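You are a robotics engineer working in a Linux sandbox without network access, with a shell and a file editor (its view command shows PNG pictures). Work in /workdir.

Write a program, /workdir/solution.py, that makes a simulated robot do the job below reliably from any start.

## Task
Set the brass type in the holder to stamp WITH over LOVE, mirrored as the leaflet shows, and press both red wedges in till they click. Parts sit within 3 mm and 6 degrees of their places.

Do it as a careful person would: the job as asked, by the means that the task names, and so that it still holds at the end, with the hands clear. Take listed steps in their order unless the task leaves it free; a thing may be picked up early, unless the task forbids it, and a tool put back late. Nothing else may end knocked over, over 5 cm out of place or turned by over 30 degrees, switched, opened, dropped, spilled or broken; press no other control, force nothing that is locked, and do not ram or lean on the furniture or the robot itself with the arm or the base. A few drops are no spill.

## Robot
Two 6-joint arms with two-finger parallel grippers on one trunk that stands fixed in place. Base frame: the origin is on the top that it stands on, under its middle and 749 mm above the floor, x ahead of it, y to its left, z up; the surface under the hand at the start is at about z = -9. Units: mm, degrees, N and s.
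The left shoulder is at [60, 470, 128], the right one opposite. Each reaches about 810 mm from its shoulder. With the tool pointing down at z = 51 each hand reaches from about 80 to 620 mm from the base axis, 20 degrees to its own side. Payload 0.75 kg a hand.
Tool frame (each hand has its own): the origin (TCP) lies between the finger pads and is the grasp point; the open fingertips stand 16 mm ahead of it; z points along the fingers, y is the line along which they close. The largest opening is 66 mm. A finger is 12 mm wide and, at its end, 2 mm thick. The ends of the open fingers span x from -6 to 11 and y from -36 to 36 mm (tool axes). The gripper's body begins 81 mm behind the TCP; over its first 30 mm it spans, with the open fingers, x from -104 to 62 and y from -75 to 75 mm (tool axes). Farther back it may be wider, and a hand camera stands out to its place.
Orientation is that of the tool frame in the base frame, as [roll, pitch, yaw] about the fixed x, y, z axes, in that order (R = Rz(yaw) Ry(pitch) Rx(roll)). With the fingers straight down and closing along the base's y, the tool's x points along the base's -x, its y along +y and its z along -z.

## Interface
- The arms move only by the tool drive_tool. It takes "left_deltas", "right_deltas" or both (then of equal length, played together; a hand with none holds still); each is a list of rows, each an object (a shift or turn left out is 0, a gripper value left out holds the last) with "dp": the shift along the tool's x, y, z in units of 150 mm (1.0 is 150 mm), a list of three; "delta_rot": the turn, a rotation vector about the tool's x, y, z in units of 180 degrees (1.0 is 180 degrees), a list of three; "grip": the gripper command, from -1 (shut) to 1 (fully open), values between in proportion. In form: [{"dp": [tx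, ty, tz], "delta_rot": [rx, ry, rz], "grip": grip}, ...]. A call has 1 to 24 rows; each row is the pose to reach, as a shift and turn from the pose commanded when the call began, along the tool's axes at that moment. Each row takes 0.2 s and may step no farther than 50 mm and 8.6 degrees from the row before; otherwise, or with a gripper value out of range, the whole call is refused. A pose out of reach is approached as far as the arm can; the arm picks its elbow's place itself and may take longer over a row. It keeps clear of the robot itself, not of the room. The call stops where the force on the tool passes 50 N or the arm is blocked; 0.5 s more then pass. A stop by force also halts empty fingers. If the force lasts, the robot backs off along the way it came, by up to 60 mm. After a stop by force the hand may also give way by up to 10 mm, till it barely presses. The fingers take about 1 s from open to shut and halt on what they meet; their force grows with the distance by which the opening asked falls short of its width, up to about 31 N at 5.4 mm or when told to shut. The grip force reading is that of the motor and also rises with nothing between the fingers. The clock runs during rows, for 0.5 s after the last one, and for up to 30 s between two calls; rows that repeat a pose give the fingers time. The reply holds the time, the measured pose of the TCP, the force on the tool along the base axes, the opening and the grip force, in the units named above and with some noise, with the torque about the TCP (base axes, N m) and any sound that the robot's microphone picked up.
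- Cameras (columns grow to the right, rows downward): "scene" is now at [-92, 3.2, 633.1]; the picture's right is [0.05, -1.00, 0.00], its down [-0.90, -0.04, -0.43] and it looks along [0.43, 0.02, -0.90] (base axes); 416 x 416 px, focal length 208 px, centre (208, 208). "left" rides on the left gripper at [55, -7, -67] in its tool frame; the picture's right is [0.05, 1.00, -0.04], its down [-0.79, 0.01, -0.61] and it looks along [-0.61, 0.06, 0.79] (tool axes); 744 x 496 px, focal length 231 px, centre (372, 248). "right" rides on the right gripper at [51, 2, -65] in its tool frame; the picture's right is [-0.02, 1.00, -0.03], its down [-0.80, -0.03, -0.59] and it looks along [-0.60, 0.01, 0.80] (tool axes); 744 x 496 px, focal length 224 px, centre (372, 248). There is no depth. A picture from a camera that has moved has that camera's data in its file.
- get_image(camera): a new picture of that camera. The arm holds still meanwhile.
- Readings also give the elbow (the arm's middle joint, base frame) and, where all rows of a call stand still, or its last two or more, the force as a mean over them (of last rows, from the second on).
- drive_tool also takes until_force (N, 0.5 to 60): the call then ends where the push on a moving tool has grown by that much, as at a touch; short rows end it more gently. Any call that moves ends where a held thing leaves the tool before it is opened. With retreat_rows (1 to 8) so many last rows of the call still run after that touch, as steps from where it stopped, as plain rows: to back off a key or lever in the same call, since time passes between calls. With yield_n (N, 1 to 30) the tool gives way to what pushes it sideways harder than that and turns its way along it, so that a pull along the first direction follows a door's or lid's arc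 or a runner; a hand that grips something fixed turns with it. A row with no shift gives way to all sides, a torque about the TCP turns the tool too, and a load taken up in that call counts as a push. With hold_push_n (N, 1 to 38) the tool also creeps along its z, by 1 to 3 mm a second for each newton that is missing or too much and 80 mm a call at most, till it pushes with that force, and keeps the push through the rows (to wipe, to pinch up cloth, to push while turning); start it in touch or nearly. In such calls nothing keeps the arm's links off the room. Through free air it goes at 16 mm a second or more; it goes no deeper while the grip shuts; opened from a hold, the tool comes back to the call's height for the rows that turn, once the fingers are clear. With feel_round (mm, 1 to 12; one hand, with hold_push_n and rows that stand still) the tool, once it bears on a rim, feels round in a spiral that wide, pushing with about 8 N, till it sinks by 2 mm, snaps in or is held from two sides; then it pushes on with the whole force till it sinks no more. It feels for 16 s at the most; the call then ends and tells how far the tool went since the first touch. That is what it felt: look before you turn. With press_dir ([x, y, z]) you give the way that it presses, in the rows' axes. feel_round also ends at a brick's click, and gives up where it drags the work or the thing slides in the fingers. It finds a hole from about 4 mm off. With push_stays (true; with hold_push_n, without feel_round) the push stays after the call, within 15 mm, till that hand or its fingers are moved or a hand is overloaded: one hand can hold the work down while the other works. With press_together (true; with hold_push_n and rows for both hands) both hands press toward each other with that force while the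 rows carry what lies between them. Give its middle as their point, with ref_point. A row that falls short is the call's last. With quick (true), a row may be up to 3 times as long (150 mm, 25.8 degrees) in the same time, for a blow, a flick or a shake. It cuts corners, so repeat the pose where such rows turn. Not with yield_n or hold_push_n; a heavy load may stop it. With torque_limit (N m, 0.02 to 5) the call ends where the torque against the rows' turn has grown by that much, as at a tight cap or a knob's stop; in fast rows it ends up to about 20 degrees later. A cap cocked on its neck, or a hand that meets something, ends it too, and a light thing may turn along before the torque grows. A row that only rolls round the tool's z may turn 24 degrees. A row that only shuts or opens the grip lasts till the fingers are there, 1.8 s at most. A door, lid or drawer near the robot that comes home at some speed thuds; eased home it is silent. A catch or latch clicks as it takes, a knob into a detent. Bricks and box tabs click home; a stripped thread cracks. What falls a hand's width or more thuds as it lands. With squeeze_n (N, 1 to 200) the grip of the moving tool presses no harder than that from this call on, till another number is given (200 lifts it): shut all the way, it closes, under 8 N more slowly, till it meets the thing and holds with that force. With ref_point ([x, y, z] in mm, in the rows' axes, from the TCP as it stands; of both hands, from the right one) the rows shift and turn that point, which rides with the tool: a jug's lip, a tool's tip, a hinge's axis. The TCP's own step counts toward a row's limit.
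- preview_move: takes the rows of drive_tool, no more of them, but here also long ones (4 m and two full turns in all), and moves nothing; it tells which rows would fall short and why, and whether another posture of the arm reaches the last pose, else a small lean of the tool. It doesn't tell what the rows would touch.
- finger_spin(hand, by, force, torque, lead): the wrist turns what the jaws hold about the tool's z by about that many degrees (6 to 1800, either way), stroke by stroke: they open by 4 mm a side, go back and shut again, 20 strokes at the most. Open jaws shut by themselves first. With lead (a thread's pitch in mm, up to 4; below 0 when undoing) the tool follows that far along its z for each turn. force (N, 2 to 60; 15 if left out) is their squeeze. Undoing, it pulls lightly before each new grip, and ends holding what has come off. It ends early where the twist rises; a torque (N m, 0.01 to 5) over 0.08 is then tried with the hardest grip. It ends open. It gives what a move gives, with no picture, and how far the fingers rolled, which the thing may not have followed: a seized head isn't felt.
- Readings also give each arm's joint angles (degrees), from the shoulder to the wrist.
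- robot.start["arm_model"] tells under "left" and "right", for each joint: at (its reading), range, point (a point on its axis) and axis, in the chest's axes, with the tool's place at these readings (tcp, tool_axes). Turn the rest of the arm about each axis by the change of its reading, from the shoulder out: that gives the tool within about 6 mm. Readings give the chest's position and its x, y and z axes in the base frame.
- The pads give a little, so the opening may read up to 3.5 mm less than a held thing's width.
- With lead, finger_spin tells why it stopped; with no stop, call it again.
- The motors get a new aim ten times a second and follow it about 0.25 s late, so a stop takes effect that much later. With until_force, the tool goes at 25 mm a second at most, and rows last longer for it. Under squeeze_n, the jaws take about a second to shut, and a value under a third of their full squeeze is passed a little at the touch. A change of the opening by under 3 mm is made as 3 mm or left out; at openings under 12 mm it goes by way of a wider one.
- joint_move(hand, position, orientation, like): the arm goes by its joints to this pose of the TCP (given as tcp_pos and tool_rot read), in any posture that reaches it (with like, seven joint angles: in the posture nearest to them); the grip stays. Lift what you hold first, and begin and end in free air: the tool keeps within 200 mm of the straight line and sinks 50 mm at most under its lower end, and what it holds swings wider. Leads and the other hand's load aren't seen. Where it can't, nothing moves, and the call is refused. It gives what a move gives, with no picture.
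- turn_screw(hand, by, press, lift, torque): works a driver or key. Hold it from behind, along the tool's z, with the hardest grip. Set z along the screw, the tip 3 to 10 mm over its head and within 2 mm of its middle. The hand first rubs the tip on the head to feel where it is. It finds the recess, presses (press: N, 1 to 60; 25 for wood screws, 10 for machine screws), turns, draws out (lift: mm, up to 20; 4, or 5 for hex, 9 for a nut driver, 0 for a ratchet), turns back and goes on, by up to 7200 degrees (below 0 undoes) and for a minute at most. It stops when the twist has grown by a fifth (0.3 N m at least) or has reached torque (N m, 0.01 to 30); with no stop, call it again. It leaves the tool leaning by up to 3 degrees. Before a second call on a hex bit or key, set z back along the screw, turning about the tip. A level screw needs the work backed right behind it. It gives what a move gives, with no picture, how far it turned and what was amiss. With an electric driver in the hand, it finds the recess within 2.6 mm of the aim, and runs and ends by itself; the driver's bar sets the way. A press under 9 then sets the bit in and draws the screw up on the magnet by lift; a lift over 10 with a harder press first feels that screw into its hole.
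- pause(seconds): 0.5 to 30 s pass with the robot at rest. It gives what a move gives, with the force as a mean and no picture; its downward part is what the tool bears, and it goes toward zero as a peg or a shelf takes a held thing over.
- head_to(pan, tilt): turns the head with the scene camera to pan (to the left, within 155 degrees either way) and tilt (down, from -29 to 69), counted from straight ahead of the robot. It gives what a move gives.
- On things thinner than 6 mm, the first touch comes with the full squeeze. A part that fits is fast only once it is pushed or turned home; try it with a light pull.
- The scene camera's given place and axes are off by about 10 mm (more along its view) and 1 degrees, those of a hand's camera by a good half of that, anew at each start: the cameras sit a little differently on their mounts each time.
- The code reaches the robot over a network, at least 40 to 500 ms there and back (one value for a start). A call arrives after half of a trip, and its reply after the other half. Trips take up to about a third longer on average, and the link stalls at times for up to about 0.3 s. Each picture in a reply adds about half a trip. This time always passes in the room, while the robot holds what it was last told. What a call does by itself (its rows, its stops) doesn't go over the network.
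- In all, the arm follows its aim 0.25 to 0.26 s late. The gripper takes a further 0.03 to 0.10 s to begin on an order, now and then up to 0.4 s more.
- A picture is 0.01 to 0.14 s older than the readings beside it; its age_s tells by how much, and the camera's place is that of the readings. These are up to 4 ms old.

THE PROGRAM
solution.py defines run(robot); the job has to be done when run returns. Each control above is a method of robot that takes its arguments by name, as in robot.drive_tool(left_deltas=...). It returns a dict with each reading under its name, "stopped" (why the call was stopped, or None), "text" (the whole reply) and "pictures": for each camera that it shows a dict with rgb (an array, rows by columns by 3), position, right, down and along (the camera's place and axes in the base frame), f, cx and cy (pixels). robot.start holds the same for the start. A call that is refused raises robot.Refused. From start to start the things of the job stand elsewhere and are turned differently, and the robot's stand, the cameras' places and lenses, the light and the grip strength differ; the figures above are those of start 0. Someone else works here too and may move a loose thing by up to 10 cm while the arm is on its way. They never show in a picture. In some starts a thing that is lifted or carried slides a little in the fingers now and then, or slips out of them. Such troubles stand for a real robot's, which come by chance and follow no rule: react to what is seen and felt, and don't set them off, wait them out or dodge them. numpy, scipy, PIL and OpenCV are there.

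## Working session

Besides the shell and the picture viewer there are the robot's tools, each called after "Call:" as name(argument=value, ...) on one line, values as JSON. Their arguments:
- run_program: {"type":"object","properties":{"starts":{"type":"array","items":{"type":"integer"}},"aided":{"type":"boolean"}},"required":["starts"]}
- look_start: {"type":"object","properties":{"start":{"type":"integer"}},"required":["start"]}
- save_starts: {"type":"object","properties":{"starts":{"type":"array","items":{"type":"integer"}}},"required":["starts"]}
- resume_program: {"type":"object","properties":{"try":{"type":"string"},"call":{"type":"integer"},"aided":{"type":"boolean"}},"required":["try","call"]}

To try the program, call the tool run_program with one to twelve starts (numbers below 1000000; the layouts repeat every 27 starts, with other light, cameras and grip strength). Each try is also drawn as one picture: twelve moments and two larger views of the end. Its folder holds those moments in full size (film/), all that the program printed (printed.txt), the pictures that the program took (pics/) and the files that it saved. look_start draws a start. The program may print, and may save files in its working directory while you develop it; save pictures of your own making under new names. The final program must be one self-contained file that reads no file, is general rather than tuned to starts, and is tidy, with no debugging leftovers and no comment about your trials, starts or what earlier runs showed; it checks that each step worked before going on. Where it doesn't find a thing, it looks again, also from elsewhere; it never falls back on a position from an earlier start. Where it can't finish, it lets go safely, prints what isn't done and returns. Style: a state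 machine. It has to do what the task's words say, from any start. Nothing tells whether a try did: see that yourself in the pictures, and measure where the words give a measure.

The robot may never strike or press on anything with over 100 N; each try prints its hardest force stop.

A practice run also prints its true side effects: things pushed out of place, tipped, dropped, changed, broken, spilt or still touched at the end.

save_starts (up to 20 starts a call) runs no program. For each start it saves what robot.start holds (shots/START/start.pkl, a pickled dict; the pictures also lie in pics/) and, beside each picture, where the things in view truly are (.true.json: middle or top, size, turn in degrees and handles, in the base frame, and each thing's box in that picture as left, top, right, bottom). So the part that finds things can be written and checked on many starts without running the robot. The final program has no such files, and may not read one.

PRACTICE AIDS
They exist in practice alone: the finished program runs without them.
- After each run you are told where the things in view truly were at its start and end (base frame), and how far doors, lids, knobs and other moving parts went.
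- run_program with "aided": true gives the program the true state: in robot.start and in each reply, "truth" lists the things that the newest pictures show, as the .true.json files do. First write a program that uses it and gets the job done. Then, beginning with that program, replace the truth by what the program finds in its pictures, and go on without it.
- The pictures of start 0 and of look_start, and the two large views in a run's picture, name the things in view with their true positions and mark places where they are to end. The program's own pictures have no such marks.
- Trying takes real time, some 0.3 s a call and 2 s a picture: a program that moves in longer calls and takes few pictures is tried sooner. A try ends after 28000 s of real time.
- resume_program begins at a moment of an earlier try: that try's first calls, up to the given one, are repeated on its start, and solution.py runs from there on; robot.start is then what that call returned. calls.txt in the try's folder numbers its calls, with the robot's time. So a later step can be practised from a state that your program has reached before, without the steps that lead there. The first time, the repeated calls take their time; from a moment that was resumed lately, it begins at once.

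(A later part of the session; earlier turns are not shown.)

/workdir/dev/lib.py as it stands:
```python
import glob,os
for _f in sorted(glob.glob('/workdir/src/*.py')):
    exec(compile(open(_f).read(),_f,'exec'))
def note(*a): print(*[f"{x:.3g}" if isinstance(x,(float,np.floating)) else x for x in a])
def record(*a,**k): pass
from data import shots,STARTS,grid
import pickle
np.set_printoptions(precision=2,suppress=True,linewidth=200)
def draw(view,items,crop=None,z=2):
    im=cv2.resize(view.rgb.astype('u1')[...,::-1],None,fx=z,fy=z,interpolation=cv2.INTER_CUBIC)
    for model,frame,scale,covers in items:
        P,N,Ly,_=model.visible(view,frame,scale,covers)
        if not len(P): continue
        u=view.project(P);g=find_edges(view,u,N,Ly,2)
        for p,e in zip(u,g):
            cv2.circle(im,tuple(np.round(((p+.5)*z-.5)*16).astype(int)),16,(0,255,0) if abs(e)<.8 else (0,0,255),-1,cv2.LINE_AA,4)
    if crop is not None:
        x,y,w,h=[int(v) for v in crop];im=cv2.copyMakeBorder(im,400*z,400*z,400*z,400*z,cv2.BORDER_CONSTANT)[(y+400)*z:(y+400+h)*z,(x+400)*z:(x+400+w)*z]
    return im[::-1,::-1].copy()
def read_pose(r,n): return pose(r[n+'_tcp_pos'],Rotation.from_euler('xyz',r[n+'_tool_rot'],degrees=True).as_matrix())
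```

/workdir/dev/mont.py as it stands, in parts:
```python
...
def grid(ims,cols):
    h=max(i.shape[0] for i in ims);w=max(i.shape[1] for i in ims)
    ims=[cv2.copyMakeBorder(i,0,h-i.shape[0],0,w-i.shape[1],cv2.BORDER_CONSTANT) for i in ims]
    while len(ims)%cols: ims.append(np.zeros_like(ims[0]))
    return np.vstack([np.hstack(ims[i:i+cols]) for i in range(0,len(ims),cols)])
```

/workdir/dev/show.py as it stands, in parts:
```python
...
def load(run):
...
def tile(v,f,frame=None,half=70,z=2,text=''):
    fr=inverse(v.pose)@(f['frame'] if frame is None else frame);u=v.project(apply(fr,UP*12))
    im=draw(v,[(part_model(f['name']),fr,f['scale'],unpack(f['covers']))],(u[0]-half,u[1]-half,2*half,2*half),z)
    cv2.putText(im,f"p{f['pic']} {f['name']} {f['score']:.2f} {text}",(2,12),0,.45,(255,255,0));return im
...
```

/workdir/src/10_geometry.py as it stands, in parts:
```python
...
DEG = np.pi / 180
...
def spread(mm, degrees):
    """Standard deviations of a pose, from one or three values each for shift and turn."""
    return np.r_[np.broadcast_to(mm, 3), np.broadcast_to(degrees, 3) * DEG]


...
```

Call:
run_program(starts=[2,3,4,5], aided=true)

```text
start 2: the program ran to its end; ended at 709 s after 325 calls; force stops 0; side effects: none; picture: runs/016_start2/film.png
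truly, at the start (base frame, mm): letter w type middle [333.0, 373.0, 13.0], turned 46.0 degrees; letter i type middle [388.0, -247.0, 13.0], turned -27.0 degrees; letter t type middle [320.0, 438.0, 13.0], turned 49.0 degrees; letter h type middle [226.0, 399.0, 13.0], turned -2.0 degrees; letter l type middle [272.0, -185.0, 13.0], turned 85.0 degrees; letter o type middle [293.0, 266.0, 13.0], turned -33.0 degrees; letter v type middle [281.0, -338.0, 13.0], turned 89.0 degrees; letter e type middle [296.0, -274.0, 13.0], turned 16.0 degrees; locking wedge middle [154.0, 282.0, 5.0], turned 163.0 degrees; locking wedge middle [371.0, -336.0, 13.0], turned -124.0 degrees; letter n type middle [379.0, 288.0, 13.0], turned -71.0 degrees; letter a type middle [265.0, 331.0, 13.0], turned -71.0 degrees; wooden type tray middle [310.0, 346.0, 2.0], turned -71.0 degrees; letter f type middle [368.0, -182.0, 14.0], turned -83.0 degrees; glue remover bottle middle [443.0, 543.0, 110.0], turned 161.0 degrees; wooden type tray middle [331.0, -264.0, 2.0], turned -83.0 degrees
truly, at the end (base frame, mm): letter w type middle [362.0, -1.0, 21.0], turned -85.0 degrees; letter i type middle [360.0, 19.0, 21.0], turned -85.0 degrees; letter t type middle [358.0, 35.0, 21.0], turned -85.0 degrees; letter h type middle [357.0, 56.0, 21.0], turned -85.0 degrees; letter l type middle [316.0, -11.0, 21.0], turned -85.0 degrees; letter o type middle [314.0, 9.0, 21.0], turned -85.0 degrees; letter v type middle [311.0, 33.0, 21.0], turned -85.0 degrees; letter e type middle [309.0, 53.0, 21.0], turned -85.0 degrees; locking wedge middle [308.0, 71.0, 20.0], turned 96.0 degrees; locking wedge middle [355.0, 76.0, 20.0], turned -85.0 degrees; glue remover bottle middle [443.0, 543.0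, 110.0], turned 161.0 degrees; letter a type middle [265.0, 330.0, 13.0], turned -71.0 degrees; wooden type tray middle [310.0, 346.0, 2.0], turned -71.0 degrees; letter n type middle [379.0, 288.0, 13.0], turned -71.0 degrees; glue bottle middle [519.0, -327.0, 84.0], turned 179.0 degrees; wooden type tray middle [331.0, -264.0, 2.0], turned -83.0 degrees
[325 p108 709s] cpu 21.5

start 3: the program ran to its end; ended at 700 s after 339 calls; force stops 0; side effects: none; picture: runs/016_start3/film.png
truly, at the start (base frame, mm): letter w type middle [386.0, 286.0, 9.0], turned -5.0 degrees; letter i type middle [332.0, -321.0, 9.0], turned -134.0 degrees; letter t type middle [337.0, 368.0, 9.0], turned 93.0 degrees; letter h type middle [311.0, -222.0, 9.0], turned 6.0 degrees; letter l type middle [397.0, 383.0, 9.0], turned 36.0 degrees; letter o type middle [291.0, 251.0, 9.0], turned 98.0 degrees; letter v type middle [228.0, -336.0, 9.0], turned -102.0 degrees; letter e type middle [236.0, -276.0, 9.0], turned -7.0 degrees; locking wedge middle [214.0, 92.0, 1.0], turned 98.0 degrees; locking wedge middle [287.0, -393.0, 9.0], turned 49.0 degrees; letter a type middle [309.0, 309.0, 9.0], turned -96.0 degrees; type setting leaflet middle [579.0, 44.0, 120.0], turned -88.0 degrees; letter n type middle [385.0, 227.0, 9.0], turned -96.0 degrees; wooden type tray middle [351.0, 304.0, -3.0], turned -96.0 degrees; letter f type middle [362.0, -274.0, 9.0], turned -128.0 degrees; wooden type tray middle [284.0, -305.0, -3.0], turned -128.0 degrees
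truly, at the end (base frame, mm): letter w type middle [375.0, -25.0, 17.0], turned -87.0 degrees; letter i type middle [374.0, -4.0, 17.0], turned -87.0 degrees; letter t type middle [373.0, 12.0, 17.0], turned -87.0 degrees; letter h type middle [372.0, 35.0, 17.0], turned -87.0 degrees; letter l type middle [327.0, -33.0, 17.0], turned -87.0 degrees; letter o type middle [326.0, -12.0, 17.0], turned 93.0 degrees; letter v type middle [324.0, 12.0, 17.0], turned -87.0 degrees; letter e type middle [323.0, 35.0, 17.0], turned -87.0 degrees; locking wedge middle [322.0, 53.0, 16.0], turned -88.0 degrees; locking wedge middle [371.0, 55.0, 16.0], turned -87.0 degrees; letter a type middle [309.0, 309.0, 9.0], turned -96.0 degrees; wooden type tray middle [284.0, -305.0, -3.0], turned -128.0 degrees; wooden type tray middle [351.0, 304.0, -3.0], turned -96.0 degrees; letter f type middle [362.0, -274.0, 9.0], turned -128.0 degrees; letter n type middle [385.0, 227.0, 9.0], turned -96.0 degrees; framed proof middle [596.0, -344.0, 42.0], turned -153.0 degrees
INSERT: the wedge caught on something on its way in
[339 p116 699s] cpu 22.4

start 4: the program ran to its end; ended at 259 s after 125 calls; force stops 0; side effects: none; picture: runs/016_start4/film.png
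truly, at the start (base frame, mm): letter w type middle [260.0, 260.0, 9.0], turned 56.0 degrees; letter i type middle [349.0, -247.0, 9.0], turned 72.0 degrees; letter t type middle [251.0, -204.0, 9.0], turned 76.0 degrees; letter h type middle [149.0, 327.0, 9.0], turned -121.0 degrees; letter l type middle [213.0, 163.0, 9.0], turned -73.0 degrees; letter o type middle [252.0, -281.0, 9.0], turned 161.0 degrees; letter v type middle [256.0, -327.0, 9.0], turned 112.0 degrees; letter e type middle [324.0, -341.0, 9.0], turned -13.0 degrees; locking wedge middle [366.0, -2.0, 0.0], turned -34.0 degrees; locking wedge middle [254.0, 319.0, 8.0], turned 156.0 degrees; letter n type middle [296.0, 201.0, 9.0], turned -78.0 degrees; letter f type middle [338.0, -194.0, 8.0], turned -86.0 degrees; type setting leaflet middle [542.0, 73.0, 129.0], turned -87.0 degrees; wooden type tray middle [296.0, -269.0, -3.0], turned -86.0 degrees; wooden type tray middle [236.0, 262.0, -3.0], turned -78.0 degrees; letter a type middle [190.0, 252.0, 9.0], turned -78.0 degrees
truly, at the end (base frame, mm): letter w type middle [301.0, -24.0, 16.0], turned -87.0 degrees; letter i type middle [300.0, -3.0, 16.0], turned 93.0 degrees; letter t type middle [299.0, 14.0, 16.0], turned -87.0 degrees; letter h type middle [149.0, 327.0, 9.0], turned -121.0 degrees; letter l type middle [213.0, 162.0, 9.0], turned -73.0 degrees; letter o type middle [252.0, -281.0, 9.0], turned 161.0 degrees; letter v type middle [256.0, -327.0, 9.0], turned 112.0 degrees; letter e type middle [324.0, -341.0, 9.0], turned -13.0 degrees; locking wedge middle [366.0, -2.0, 0.0], turned -34.0 degrees; locking wedge middle [254.0, 319.0, 8.0], turned 156.0 degrees; letter a type middle [190.0, 252.0, 9.0],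 turned -78.0 degrees; wooden type tray middle [236.0, 262.0, -3.0], turned -78.0 degrees; letter n type middle [296.0, 201.0, 9.0], turned -78.0 degrees; wooden type tray middle [296.0, -269.0, -3.0], turned -86.0 degrees; letter f type middle [338.0, -194.0, 8.0], turned -86.0 degrees; framed proof middle [556.0, -312.0, 43.0], turned -117.0 degrees
PICK: the left hand has no clear path
PICK: the left hand has no clear path
PICK: the left hand has no clear path
PICK: the left hand has no clear path
Not done: the H of line 1.
Not done: the wedge of line 1.
Not done: the L of line 2.
Not done: the O of line 2.
Not done: the V of line 2.
Not done: the E of line 2.
Not done: the wedge of line 2.
[125 p45 258s] cpu 13.5

start 5: the program ran to its end; ended at 452 s after 224 calls; force stops 0; side effects: ft wedge0 is still touched; picture: runs/016_start5/film.png
truly, at the start (base frame, mm): letter w type middle [317.0, 311.0, 10.0], turned 3.0 degrees; letter i type middle [293.0, -279.0, 10.0], turned 29.0 degrees; letter t type middle [179.0, 346.0, 10.0], turned 150.0 degrees; letter h type middle [220.0, -179.0, 10.0], turned -172.0 degrees; letter l type middle [334.0, 364.0, 10.0], turned -49.0 degrees; letter o type middle [212.0, -317.0, 10.0], turned -45.0 degrees; letter v type middle [288.0, 447.0, 10.0], turned -9.0 degrees; letter e type middle [230.0, -246.0, 10.0], turned -143.0 degrees; locking wedge middle [375.0, -31.0, 1.0], turned -122.0 degrees; locking wedge middle [283.0, -325.0, 9.0], turned 69.0 degrees; letter a type middle [238.0, 384.0, 8.0], turned -134.0 degrees; wooden type tray middle [270.0, 354.0, -3.0], turned -134.0 degrees; letter n type middle [253.0, 272.0, 9.0], turned -134.0 degrees; glue remover bottle middle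 [527.0, 449.0, 105.0], turned 45.0 degrees; framed proof middle [581.0, -312.0, 41.0], turned -60.0 degrees; wooden type tray middle [266.0, -267.0, -3.0], turned -95.0 degrees
truly, at the end (base frame, mm): letter w type middle [308.0, -14.0, 18.0], turned -90.0 degrees; letter i type middle [309.0, 9.0, 18.0], turned 90.0 degrees; letter t type middle [308.0, 26.0, 18.0], turned -90.0 degrees; letter h type middle [308.0, 48.0, 18.0], turned 90.0 degrees; letter l type middle [334.0, 364.0, 10.0], turned -49.0 degrees; letter o type middle [212.0, -317.0, 10.0], turned -45.0 degrees; letter v type middle [288.0, 447.0, 10.0], turned -9.0 degrees; letter e type middle [230.0, -246.0, 10.0], turned -143.0 degrees; locking wedge middle [308.0, 69.0, 41.0], turned 89.0 degrees; locking wedge middle [309.0, 70.0, 18.0], turned -90.0 degrees; letter n type middle [253.0, 272.0, 9.0], turned -134.0 degrees; type setting leaflet middle [546.0, 89.0, 126.0], turned -89.0 degrees; wooden type tray middle [270.0, 353.0, -3.0], turned -134.0 degrees; letter f type middle [316.0, -200.0, 10.0], turned -95.0 degrees; letter a type middle [238.0, 384.0, 8.0], turned -134.0 degrees; wooden type tray middle [266.0, -267.0, -3.0], turned -95.0 degrees
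CHECK_SLOT: the wedge doesn't sit in its place
INSPECT: no grasp brings the wedge to its place
PICK: the fingers didn't get round the wedge
INSERT: the wedge caught on something on its way in
Not done: the wedge of line 1.
Not done: the L of line 2.
Not done: the O of line 2.
Not done: the V of line 2.
Not done: the E of line 2.
Not done: the wedge of line 2.
[224 p79 452s] cpu 19.5
```

```bash
cd /workdir; F='calibration\|STATE\|found\|track\|sync\|closed'; grep -B14 -A3 "SETBACK" runs/016_start3/notes.txt | grep -v "$F" | cut -c1-170; echo; grep -m1 -B4 "SETBACK" runs/016_start4/notes.txt | cut -c1-170; grep overview runs/016_start4/notes.txt | tail -c 30; echo; grep -m2 -B22 "SETBACK" runs/016_start5/notes.txt | grep -v "calibration\|STATE\|track" | cut -c1-170; grep -h "SET \|REPLY" runs/016_start[23]/notes.txt | sed 's/left joints allow.*\]",//' | cut -c1-100 | grep "wedge\|REPLY"
```

```text
[287 p101 581s] path right 0.854 118
[290 p102 593s] in hand wedge 0.906 [ 0.2 0. -0. -0.4 0.4 -0. ] 0.924 [ 2.2 0. 2.2 -0.5 8.2 0.1]
[290 p102 593s] holder 0.764 189 [1.38 1.21 1.15] [ 0.06 -0.19 -0.12]
[290 p102 593s] over slot [-0.91 -0.17 36.96 0.56 0.59 -0.31]
[292 p103 595s] in hand wedge 0.882 [-0. 0.1 0. -0.1 0. -0.1] 0.895 [ 2.4 0.1 2.5 -0.3 9.6 -0.1]
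[292 p103 595s] holder 0.733 178 [1.18 1.16 1.13] [ 0.1 0.18 -0.29]
[292 p103 595s] over slot [-0.31 -0.62 28.04 0.1 0.13 0.09]
[294 p104 598s] in hand wedge 0.845 [ 0.1 0.1 0.1 -0.3 0.3 -0. ] 0.87 [ 2.4 0.1 2.4 -0.4 9.2 0. ]
[294 p104 598s] holder 0.803 138 [1.16 1.15 1.13] [ 0.28 0.13 -0.1 ]
[294 p104 598s] over slot [ 0.14 0.76 14. 0.51 0.34 -0.17]
[295 p104 601s] SETBACK the wedge caught on something on its way in
[296 p104 603s] path right 1.58 66.3

[114 p42 235s] plan H left costs 0.264 0.482 0 grasp z [ 0.34 -0. -0.94] to [294.86 35.35 6.67] [0. 0. 1.]
[114 p42 235s] STATE PICK
[115 p42 236s] sync left [-0.12 0.3 0.4 0.2 -0.01 -0.24] None
[115 p42 236s] path left 74.5 66.9
[115 p42 236s] SETBACK the left hand has no clear path
384.29, -10.95])] [580. 590.]

[150 p54 293s] closed 25.5 26.6 24
[152 p55 295s] in hand wedge 0.908 [-0. 0.1 -0.2 0.2 -0.3 0.2] 0.901 [-0. 0.2 -1. 0.1 -1.7 0.1]
[155 p55 308s] surprise right [-2.05 -2.51 -2.02 -0.32 0.07 0.19]
[156 p56 308s] in hand wedge 0.86 [-0. 0.1 -0.2 -0.1 -0.3 -0. ] 0.895 [ 0.1 0.1 -0.9 -0.1 -1.2 -0.1]
[156 p56 308s] holder 0.892 244 [1.14 1.15 1.12] [ 0.33 -0.05 0.1 ]
[156 p56 308s] over slot [ 2.69 -2.38 34.16 -0.12 -0.71 0.2 ]
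[158 p57 310s] in hand wedge 0.883 [ 0. -0. 0. -0.1 0. -0. ] 0.889 [-0.1 -0. 0. -0.1 -0.2 -0. ]
[158 p57 310s] holder 0.858 235 [1.13 1.14 1.12] [-0.08 -0.13 -0.03]
[158 p57 310s] over slot [ 0.8 -0.73 26.3 0.09 -0.4 0.25]
[160 p58 313s] in hand wedge 0.883 [ 0. 0. -0. 0.1 0.1 -0.1] 0.892 [-0. 0.1 -0.1 0. -0.3 -0. ]
[160 p58 313s] holder 0.861 220 [1.13 1.14 1.12] [ 0.45 -0.1 0.05]
[160 p58 313s] over slot [ 0.33 -0.07 12.83 -0.36 -0.1 0.27]
[161 p58 315s] down [-0.48 -0.22 3.92 0.05 0.01 0.19]
[161 p58 315s] slid [-0.48 -0.22 3.92 0.05 0.01 0.19]
[164 p59 319s] holder 0.864 285 [1.12 1.12 1.11] [-0.19 -0.14 -0.02]
[164 p59 319s] SET wedge 0.726 [0.05 0.81 3.98] 3.98 1.68
[164 p59 319s] SETBACK the wedge doesn't sit in its place
[166 p59 323s] sync right [-0.01 1.28 0.35 -0.12 -0.02 -0.11] None
[170 p60 334s] found T 0.907 [309.97 27.4 16.6 ] 3.32 [-0.03 0.04 1. ] -89.8
[170 p60 334s] found H 0.936 [308.69 51.82 18.44] 5.61 [ 0.02 -0.01 1. ] 89.7
[170 p60 334s] found wedge 0.847 [312.62 70.84 9.86] -1.83 [-0.01 0.01 1. ] 92.6
[170 p60 334s] plan wedge left costs inf 0.00628 0 grasp z [ 0. 0. -1.] to [309.09 73.01 9.01] [0. 0. 1.]
[170 p60 334s] SETBACK no grasp brings the wedge to its place
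[166 p60 371s] SET wedge 0.952 [-0.46 -0.81 3.77] 3.77 1.68
[182 p61 406s] REPLY drive_tool None | [" 'heard: snap']
[307 p106 668s] SET wedge 0.839 [ 1.25 -0.47 3.15] 3.15 5.23
[319 p107 694s] REPLY drive_tool None | [" 'heard: snap']
[323 p108 701s] SET wedge 0.881 [-0.04 -2.79 3.28] 3.28 3.3
[323 p108 701s] SET wedge 0.895 [-0.24 -1.24 3.98] 3.98 2.88
[163 p59 340s] SET wedge 0.975 [-0.53 0.09 3.46] 3.46 0.133
[173 p60 366s] REPLY drive_tool None | [" 'heard: snap']
[325 p114 661s] SET wedge 0.932 [-2.78 0.24 3.58] 3.58 4.6
[333 p115 682s] REPLY drive_tool None | [" 'heard: snap']
[338 p116 693s] SET wedge 0.965 [ 0.56 0.05 -1. ] -1 4.32
[338 p116 693s] SET wedge 0.893 [0.97 0.86 1.27] 1.27 2.77
```

```bash
cd /workdir/dev && python3 - <<'EOF'
from show import *
ims=[]
for run,ps in (('016_start2',(60,106,108)),('016_start3',(59,102,104,114)),('016_start5',(59,))):
    L,view=load(run)
    for p in ps:
        f=[m for m in L if m['kind']=='fit' and m['pic']==p and m['name']=='wedge'][0]
        ims.append(tile(view(p,f),f,half=48,z=3))
cv2.imwrite('/tmp/m.png',grid(ims,4))
EOF
```

```text
(no output)
```

View /tmp/m.png

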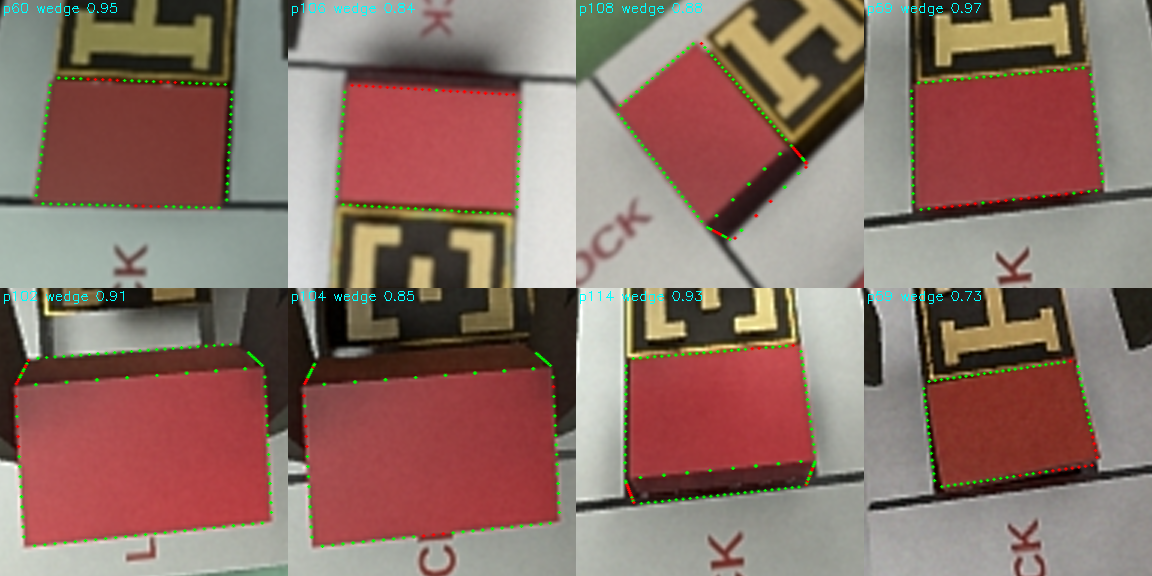

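```bash
cd /workdir/dev && python3 - <<'EOF'
from show import *
L,view=load('016_start3')
for m in L:
    if m['kind']=='move' and 292<m['call']<297: print(m['call'],m['error']/spread(1,1),m['ways'],m['joints']/DEG)
    if m['kind']=='call' and m['call'] in(293,295): print(m['reply']['right_force'])
    if m['kind']=='call' and m['call'] in(294,295): print([(t['centre'],t['yaw'],t['tilt'],t['foot_top_z']) for t in m['reply']['truth'] if 'wedge' in t['name'] or ' e ' in t['name']])
E=[]
for run in ('016_start2','016_start3','016_start4','016_start5'):
    L,view=load(run)
    e=np.array([m['error'] for m in L if m['kind']=='move' and not m['touching'] and m['call']>45]);print(run,np.sqrt((e**2).mean(0))/spread(1,1),np.abs(e).max(0)/spread(1,1))
EOF
grep "plan wedge" ../runs/016_start[23]/notes.txt | cut -c1-200; python3 fr3.py 016_start2 016_start3 016_start5
```

```text
[1.5, 1.4, 4.2]
293 [ 0.41 -0.42  1.11  0.08 -0.22 -0.06] [-1.  1.  1.  1. -1. -1.] [ 54.02  32.66  88.45  44.15  35.62 110.76]
[([323.0, 34.0, 17.0], -87.0, 0, [5.0, 29.0]), ([323.0, 52.0, 30.0], -87.0, 0, [19.0, 41.0]), ([371.0, 55.0, 16.0], -87.0, 0, [5.0, 27.0])]
[-7.1, -9.1, 5.8]
[([324.0, 36.0, 17.0], -87.0, 4, [5.0, 30.0]), ([325.0, 55.0, 26.0], -87.0, 1, [15.0, 37.0]), ([371.0, 55.0, 16.0], -87.0, 0, [5.0, 27.0])]
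295 [ 2.05  2.82  6.94  0.76 -0.48 -0.53] [-1.  1. -1.  1. -1. -1.] [ 54.09  33.45  88.12  45.06  34.85 110.1 ]
296 [-0.45 -0.64 -1.73 -0.35 -0.    0.08] [ 1. -1. -1. -1.  1.  1.] [ 54.18  29.77  85.93  39.25  39.37 117.11]
016_start2 [0.66 0.68 1.36 0.19 0.15 0.17] [1.73 2.   5.44 0.62 0.41 0.56]
016_start3 [0.76 0.78 1.61 0.23 0.18 0.17] [1.83 2.76 6.52 0.62 0.5  0.55]
016_start4 [2.55 1.6  3.43 0.32 0.21 1.22] [12.99  7.19 17.7   1.45  0.86  6.52]
016_start5 [0.93 1.03 1.88 0.23 0.16 0.16] [ 2.8   2.6  10.05  0.87  0.4   0.43]
../runs/016_start2/notes.txt:[145 p52 330s] plan wedge right costs 0.161 0.386 0 grasp z [ 0.26 -0. -0.97] to [355.32 73.55 11.51] [0. 0. 1.]
../runs/016_start2/notes.txt:[285 p98 619s] plan wedge left costs 1.48 2.08 0 grasp z [ 0.64 -0. -0.77] to [308.83 69.41 12.06] [0. 0. 1.]
../runs/016_start3/notes.txt:[142 p51 300s] plan wedge right costs 0.0648 0.455 0 grasp z [-0.26 0. -0.97] to [370.61 60.22 8.14] [0. 0. 1.]
../runs/016_start3/notes.txt:[276 p97 556s] plan wedge right costs 1.29 1.99 0 grasp z [ 0.64 -0. -0.77] to [322.9 57.64 8.52] [0. 0. 1.]
../runs/016_start3/notes.txt:[304 p106 625s] plan wedge right costs 0.0235 0.167 0 grasp z [-0.09 0. -1. ] to [322.94 57.64 8.25] [0. 0. 1.]
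016_start2 left 49 res [0.59 0.58 0.88 0.15 0.15 0.14]
[ 0.11 -0.02] [0.35 0.1  0.15 0.05] [ 0.93  0.48 -0.04 -0.17] [ 0.09 -0.01 -0.01  0.27] [ 0.14  0.13  0.17 -0.52] [ 0.11 -0.02]
016_start2 right 42 res [0.57 0.57 1.31 0.16 0.14 0.17]
[ 0.17 -0.02] [ 0.35 -0.    0.15  0.04] [ 0.41 -0.3   0.24  0.01] [0.13 0.08 1.06 0.21] [ 0.21 -0.03  0.44  0.4 ] [ 0.12 -0.05]
016_start3 left 41 res [0.74 0.72 0.99 0.18 0.17 0.15]
[0.15 0.  ] [0.38 0.01 0.16 0.05] [ 1.05  0.    0.15 -0.23] [ 0.01  0.02 -0.47  0.47] [ 0.2   0.    0.12 -1.3 ] [ 0.11 -0.  ]
016_start3 right 56 res [0.58 0.58 1.29 0.17 0.17 0.15]
[0.1  0.01] [0.38 0.   0.16 0.05] [ 0.4   0.08  0.11 -0.01] [ 0.11 -0.01  0.47 -0.44] [ 0.21  0.01  0.09 -0.35] [ 0.07 -0.01]
016_start5 left 44 res [0.68 0.66 1.73 0.19 0.15 0.17]
[ 0.12 -0.01] [ 0.13 -0.13  0.17  0.08] [ 0.4   0.3   0.09 -0.02] [ 0.09 -0.07 -0.45 -0.29] [ 0.2  -0.16 -0.12 -0.06] [ 0.1  -0.01]
016_start5 right 27 res [0.89 1.19 1.07 0.19 0.17 0.15]
[0.18 0.01] [0.36 0.01 0.15 0.05] [ 0.99 -0.11  0.18 -0.22] [ 0.2  -0.04  3.21 -4.42] [ 0.25  0.02 -0.54 -0.65] [ 0.14 -0.03]
```

```bash
cd /workdir && wc -l src/*.py && cat build.py && cat src/00_head.py src/10_geometry.py src/15_kinematics.py
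```

```text
   18 src/00_head.py
  106 src/10_geometry.py
   48 src/15_kinematics.py
  190 src/20_tracking.py
  158 src/30_models.py
  144 src/40_detection.py
   93 src/45_overview.py
  207 src/50_arm.py
   99 src/55_calibration.py
   98 src/60_room.py
  177 src/65_planning.py
  397 src/70_job.py
 1735 total
import glob,sys,re
# usage: build.py final | build.py dev [extra.py]
text="".join(open(f).read()+("\n" if True else "") for f in sorted(glob.glob('/workdir/src/*.py'))).rstrip()+"\n"
if sys.argv[1]=='final':
    text="".join(l for l in text.splitlines(True) if not l.rstrip().endswith('#dev'))
else:
    for f in sys.argv[2:]: text+="\n\n"+open(f).read()
    text+=open('/workdir/dev/devtail.py').read()
text=re.sub(r"\n{4,}","\n\n\n",text)
compile(text,'solution.py','exec');open('/workdir/solution.py','w').write(text);print(len(text.splitlines()),'lines')
"""Sets the brass type WITH over LOVE in the holder and locks both lines with their wedges.

Lengths are in mm and poses are 4 x 4 matrices. The arms' readings are too rough for this job,
so every grasp and every insertion is steered by the hand's camera, which sees the fingers,
the part and the holder in one picture.
"""
import itertools
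import re
from dataclasses import dataclass, field
from enum import Enum, auto
from functools import lru_cache

import cv2
import numpy as np
from scipy.ndimage import distance_transform_edt
from scipy.spatial import ConvexHull
from scipy.spatial.transform import Rotation


# ------------------------------------------------------------------------------- geometry

DEG = np.pi / 180
UP = np.array([0.0, 0.0, 1.0])


def pose(position=(0, 0, 0), rotation=np.eye(3)):
    out = np.eye(4)
    out[:3, :3], out[:3, 3] = rotation, position
    return out


def spin(vector):
    return cv2.Rodrigues(np.asarray(vector, float))[0]


def spin_of(rotation):
    return Rotation.from_matrix(rotation).as_rotvec()


def rot_x(angle):
    return spin((angle, 0, 0))


def rot_y(angle):
    return spin((0, angle, 0))


def rot_z(angle):
    return spin((0, 0, angle))


def inverse(frame):
    return pose(-frame[:3, :3].T @ frame[:3, 3], frame[:3, :3].T)


def apply(frame, points):
    return np.asarray(points) @ frame[:3, :3].T + frame[:3, 3]


def shifted(frame, shift):
    return pose(frame[:3, 3] + shift, frame[:3, :3])


def nudged(frame, step):
    """The frame shifted by step[:3] and turned about its origin by step[3:], in outer axes."""
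    return pose(frame[:3, 3] + step[:3], spin(step[3:6]) @ frame[:3, :3])


def difference(new, old):
    """The step that nudges old to new."""
    return np.r_[new[:3, 3] - old[:3, 3], spin_of(new[:3, :3] @ old[:3, :3].T)]


def norm(vectors):
    return np.linalg.norm(vectors, axis=-1)


def unit(vectors):
    return vectors / np.maximum(norm(vectors), 1e-9)[..., None]


def yaw_of(frame, axis=0):
    return np.arctan2(frame[1, axis], frame[0, axis])


def spread(mm, degrees):
    """Standard deviations of a pose, from one or three values each for shift and turn."""
    return np.r_[np.broadcast_to(mm, 3), np.broadcast_to(degrees, 3) * DEG]


def box(xs, ys, zs):
    return np.array(list(itertools.product(xs, ys, zs)), float)


class Solid:
    """A convex body: its corners, and its planes with normals . x + offsets <= 0 inside."""

    def __init__(self, corners, planes=None):
        self.corners = np.asarray(corners, float)
        if planes is None:
            planes = np.unique(ConvexHull(self.corners).equations.round(5), axis=0)
        self.normals, self.offsets = planes[:, :3], planes[:, 3]

    def at(self, frame, margin=0.0, scale=1.0):
        normals = self.normals @ frame[:3, :3].T
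        offsets = self.offsets * scale - normals @ frame[:3, 3] - margin
        return Solid(apply(frame, self.corners * scale), np.c_[normals, offsets])

    def hides(self, points):
        """Which of the points this body covers, seen from the origin."""
        slope = points @ self.normals.T
        slope[np.abs(slope) < 1e-9] = 1e-9
        crossing = -self.offsets / slope
        enter = np.where(slope < 0, crossing, 0).max(1)
        leave = np.where(slope > 0, crossing, 1).min(1)
        return np.maximum(enter, 0) < np.minimum(leave, 1)

    def faces(self):
        """The corners of each face, anticlockwise from outside."""
        for normal, offset in zip(self.normals, self.offsets):
            ring = self.corners[np.abs(self.corners @ normal + offset) < 0.01]
            spokes = ring - ring.mean(0)
            yield ring[np.argsort(np.arctan2(spokes @ np.cross(normal, spokes[0]), spokes @ spokes[0]))]


# ------------------------------------------------------------------------------ arm geometry

SHOULDERS = {"left": np.array([60.0, 470.0, 128.0]), "right": np.array([60.0, -470.0, 128.0])}
UPPER_ARM, ELBOW_CRANK, FOREARM, HAND_LENGTH = 305.85, 11.227 * DEG, 300.0, 199.7
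FINGERTIPS = pose((3.4, 0, 16))
JOINT_LIMITS = np.array([(-175, 175), (-104, 70), (2, 178), (-175, 175), (-105, 126), (-175, 175)]) * DEG


def linkage(side, joints):
    """The tool's pose, and a point on each joint's axis with that axis."""
    shoulder = SHOULDERS[side]
    waist = rot_z(joints[0])
    elbow = shoulder + waist @ rot_y(joints[1] + ELBOW_CRANK)[:, 2] * UPPER_ARM
    forearm = waist @ rot_y(joints[1] + joints[2]) @ rot_z(joints[3])
    wrist = elbow + forearm[:, 2] * FOREARM
    hand = forearm @ rot_y(joints[4]) @ rot_z(joints[5])
    points = np.array([shoulder, shoulder, elbow, wrist, wrist, wrist])
    axes = np.array([UP, waist[:, 1], waist[:, 1], forearm[:, 2], forearm[:, 1], hand[:, 2]])
    return pose(wrist + hand[:, 2] * HAND_LENGTH, hand), points, axes


def joints_for(side, tools):
    """Joint angles for one or many tool poses, elbow up. Out of reach, the arm is stretched out."""
    wrist = tools[..., :3, 3] - tools[..., :3, 2] * HAND_LENGTH - SHOULDERS[side]
    waist = np.arctan2(wrist[..., 1], wrist[..., 0])
    bend = np.arccos(np.clip((norm(wrist) ** 2 - UPPER_ARM ** 2 - FOREARM ** 2) / (2 * UPPER_ARM * FOREARM), -1, 1))
    upper = (np.arctan2(norm(wrist[..., :2]), wrist[..., 2])
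             - np.arctan2(FOREARM * np.sin(bend), UPPER_ARM + FOREARM * np.cos(bend)))
    hand = Rotation.from_euler("ZY", np.stack([waist, upper + bend], -1)).inv().as_matrix() @ tools[..., :3, :3]
    return np.stack([waist, upper - ELBOW_CRANK, bend + ELBOW_CRANK, np.arctan2(hand[..., 1, 2], hand[..., 0, 2]),
                     np.arccos(np.clip(hand[..., 2, 2], -1, 1)), np.arctan2(hand[..., 2, 1], -hand[..., 2, 0])], -1)


def joint_loads(side, joints):
    """Roughly the torque that the arm's weight puts on each joint, in N m."""
    tool, points, axes = linkage(side, joints)
    centres = [(points[1] + 2 * points[2]) / 3, (points[2] + points[3]) / 2, points[3] + 75 * tool[:3, 2]]
    loads = np.zeros(6)
    for centre, weight, bearers in zip(centres, (8.0, 7.0, 8.0), (2, 3, 6)):
        loads[:bearers] += np.sum(np.cross(centre - points, -weight * UP) * axes, 1)[:bearers] / 1000
    return loads



def jacobian(side, joints):
    tool, points, axes = linkage(side, joints)
    return np.c_[np.cross(axes, tool[:3, 3] - points), axes].T
```

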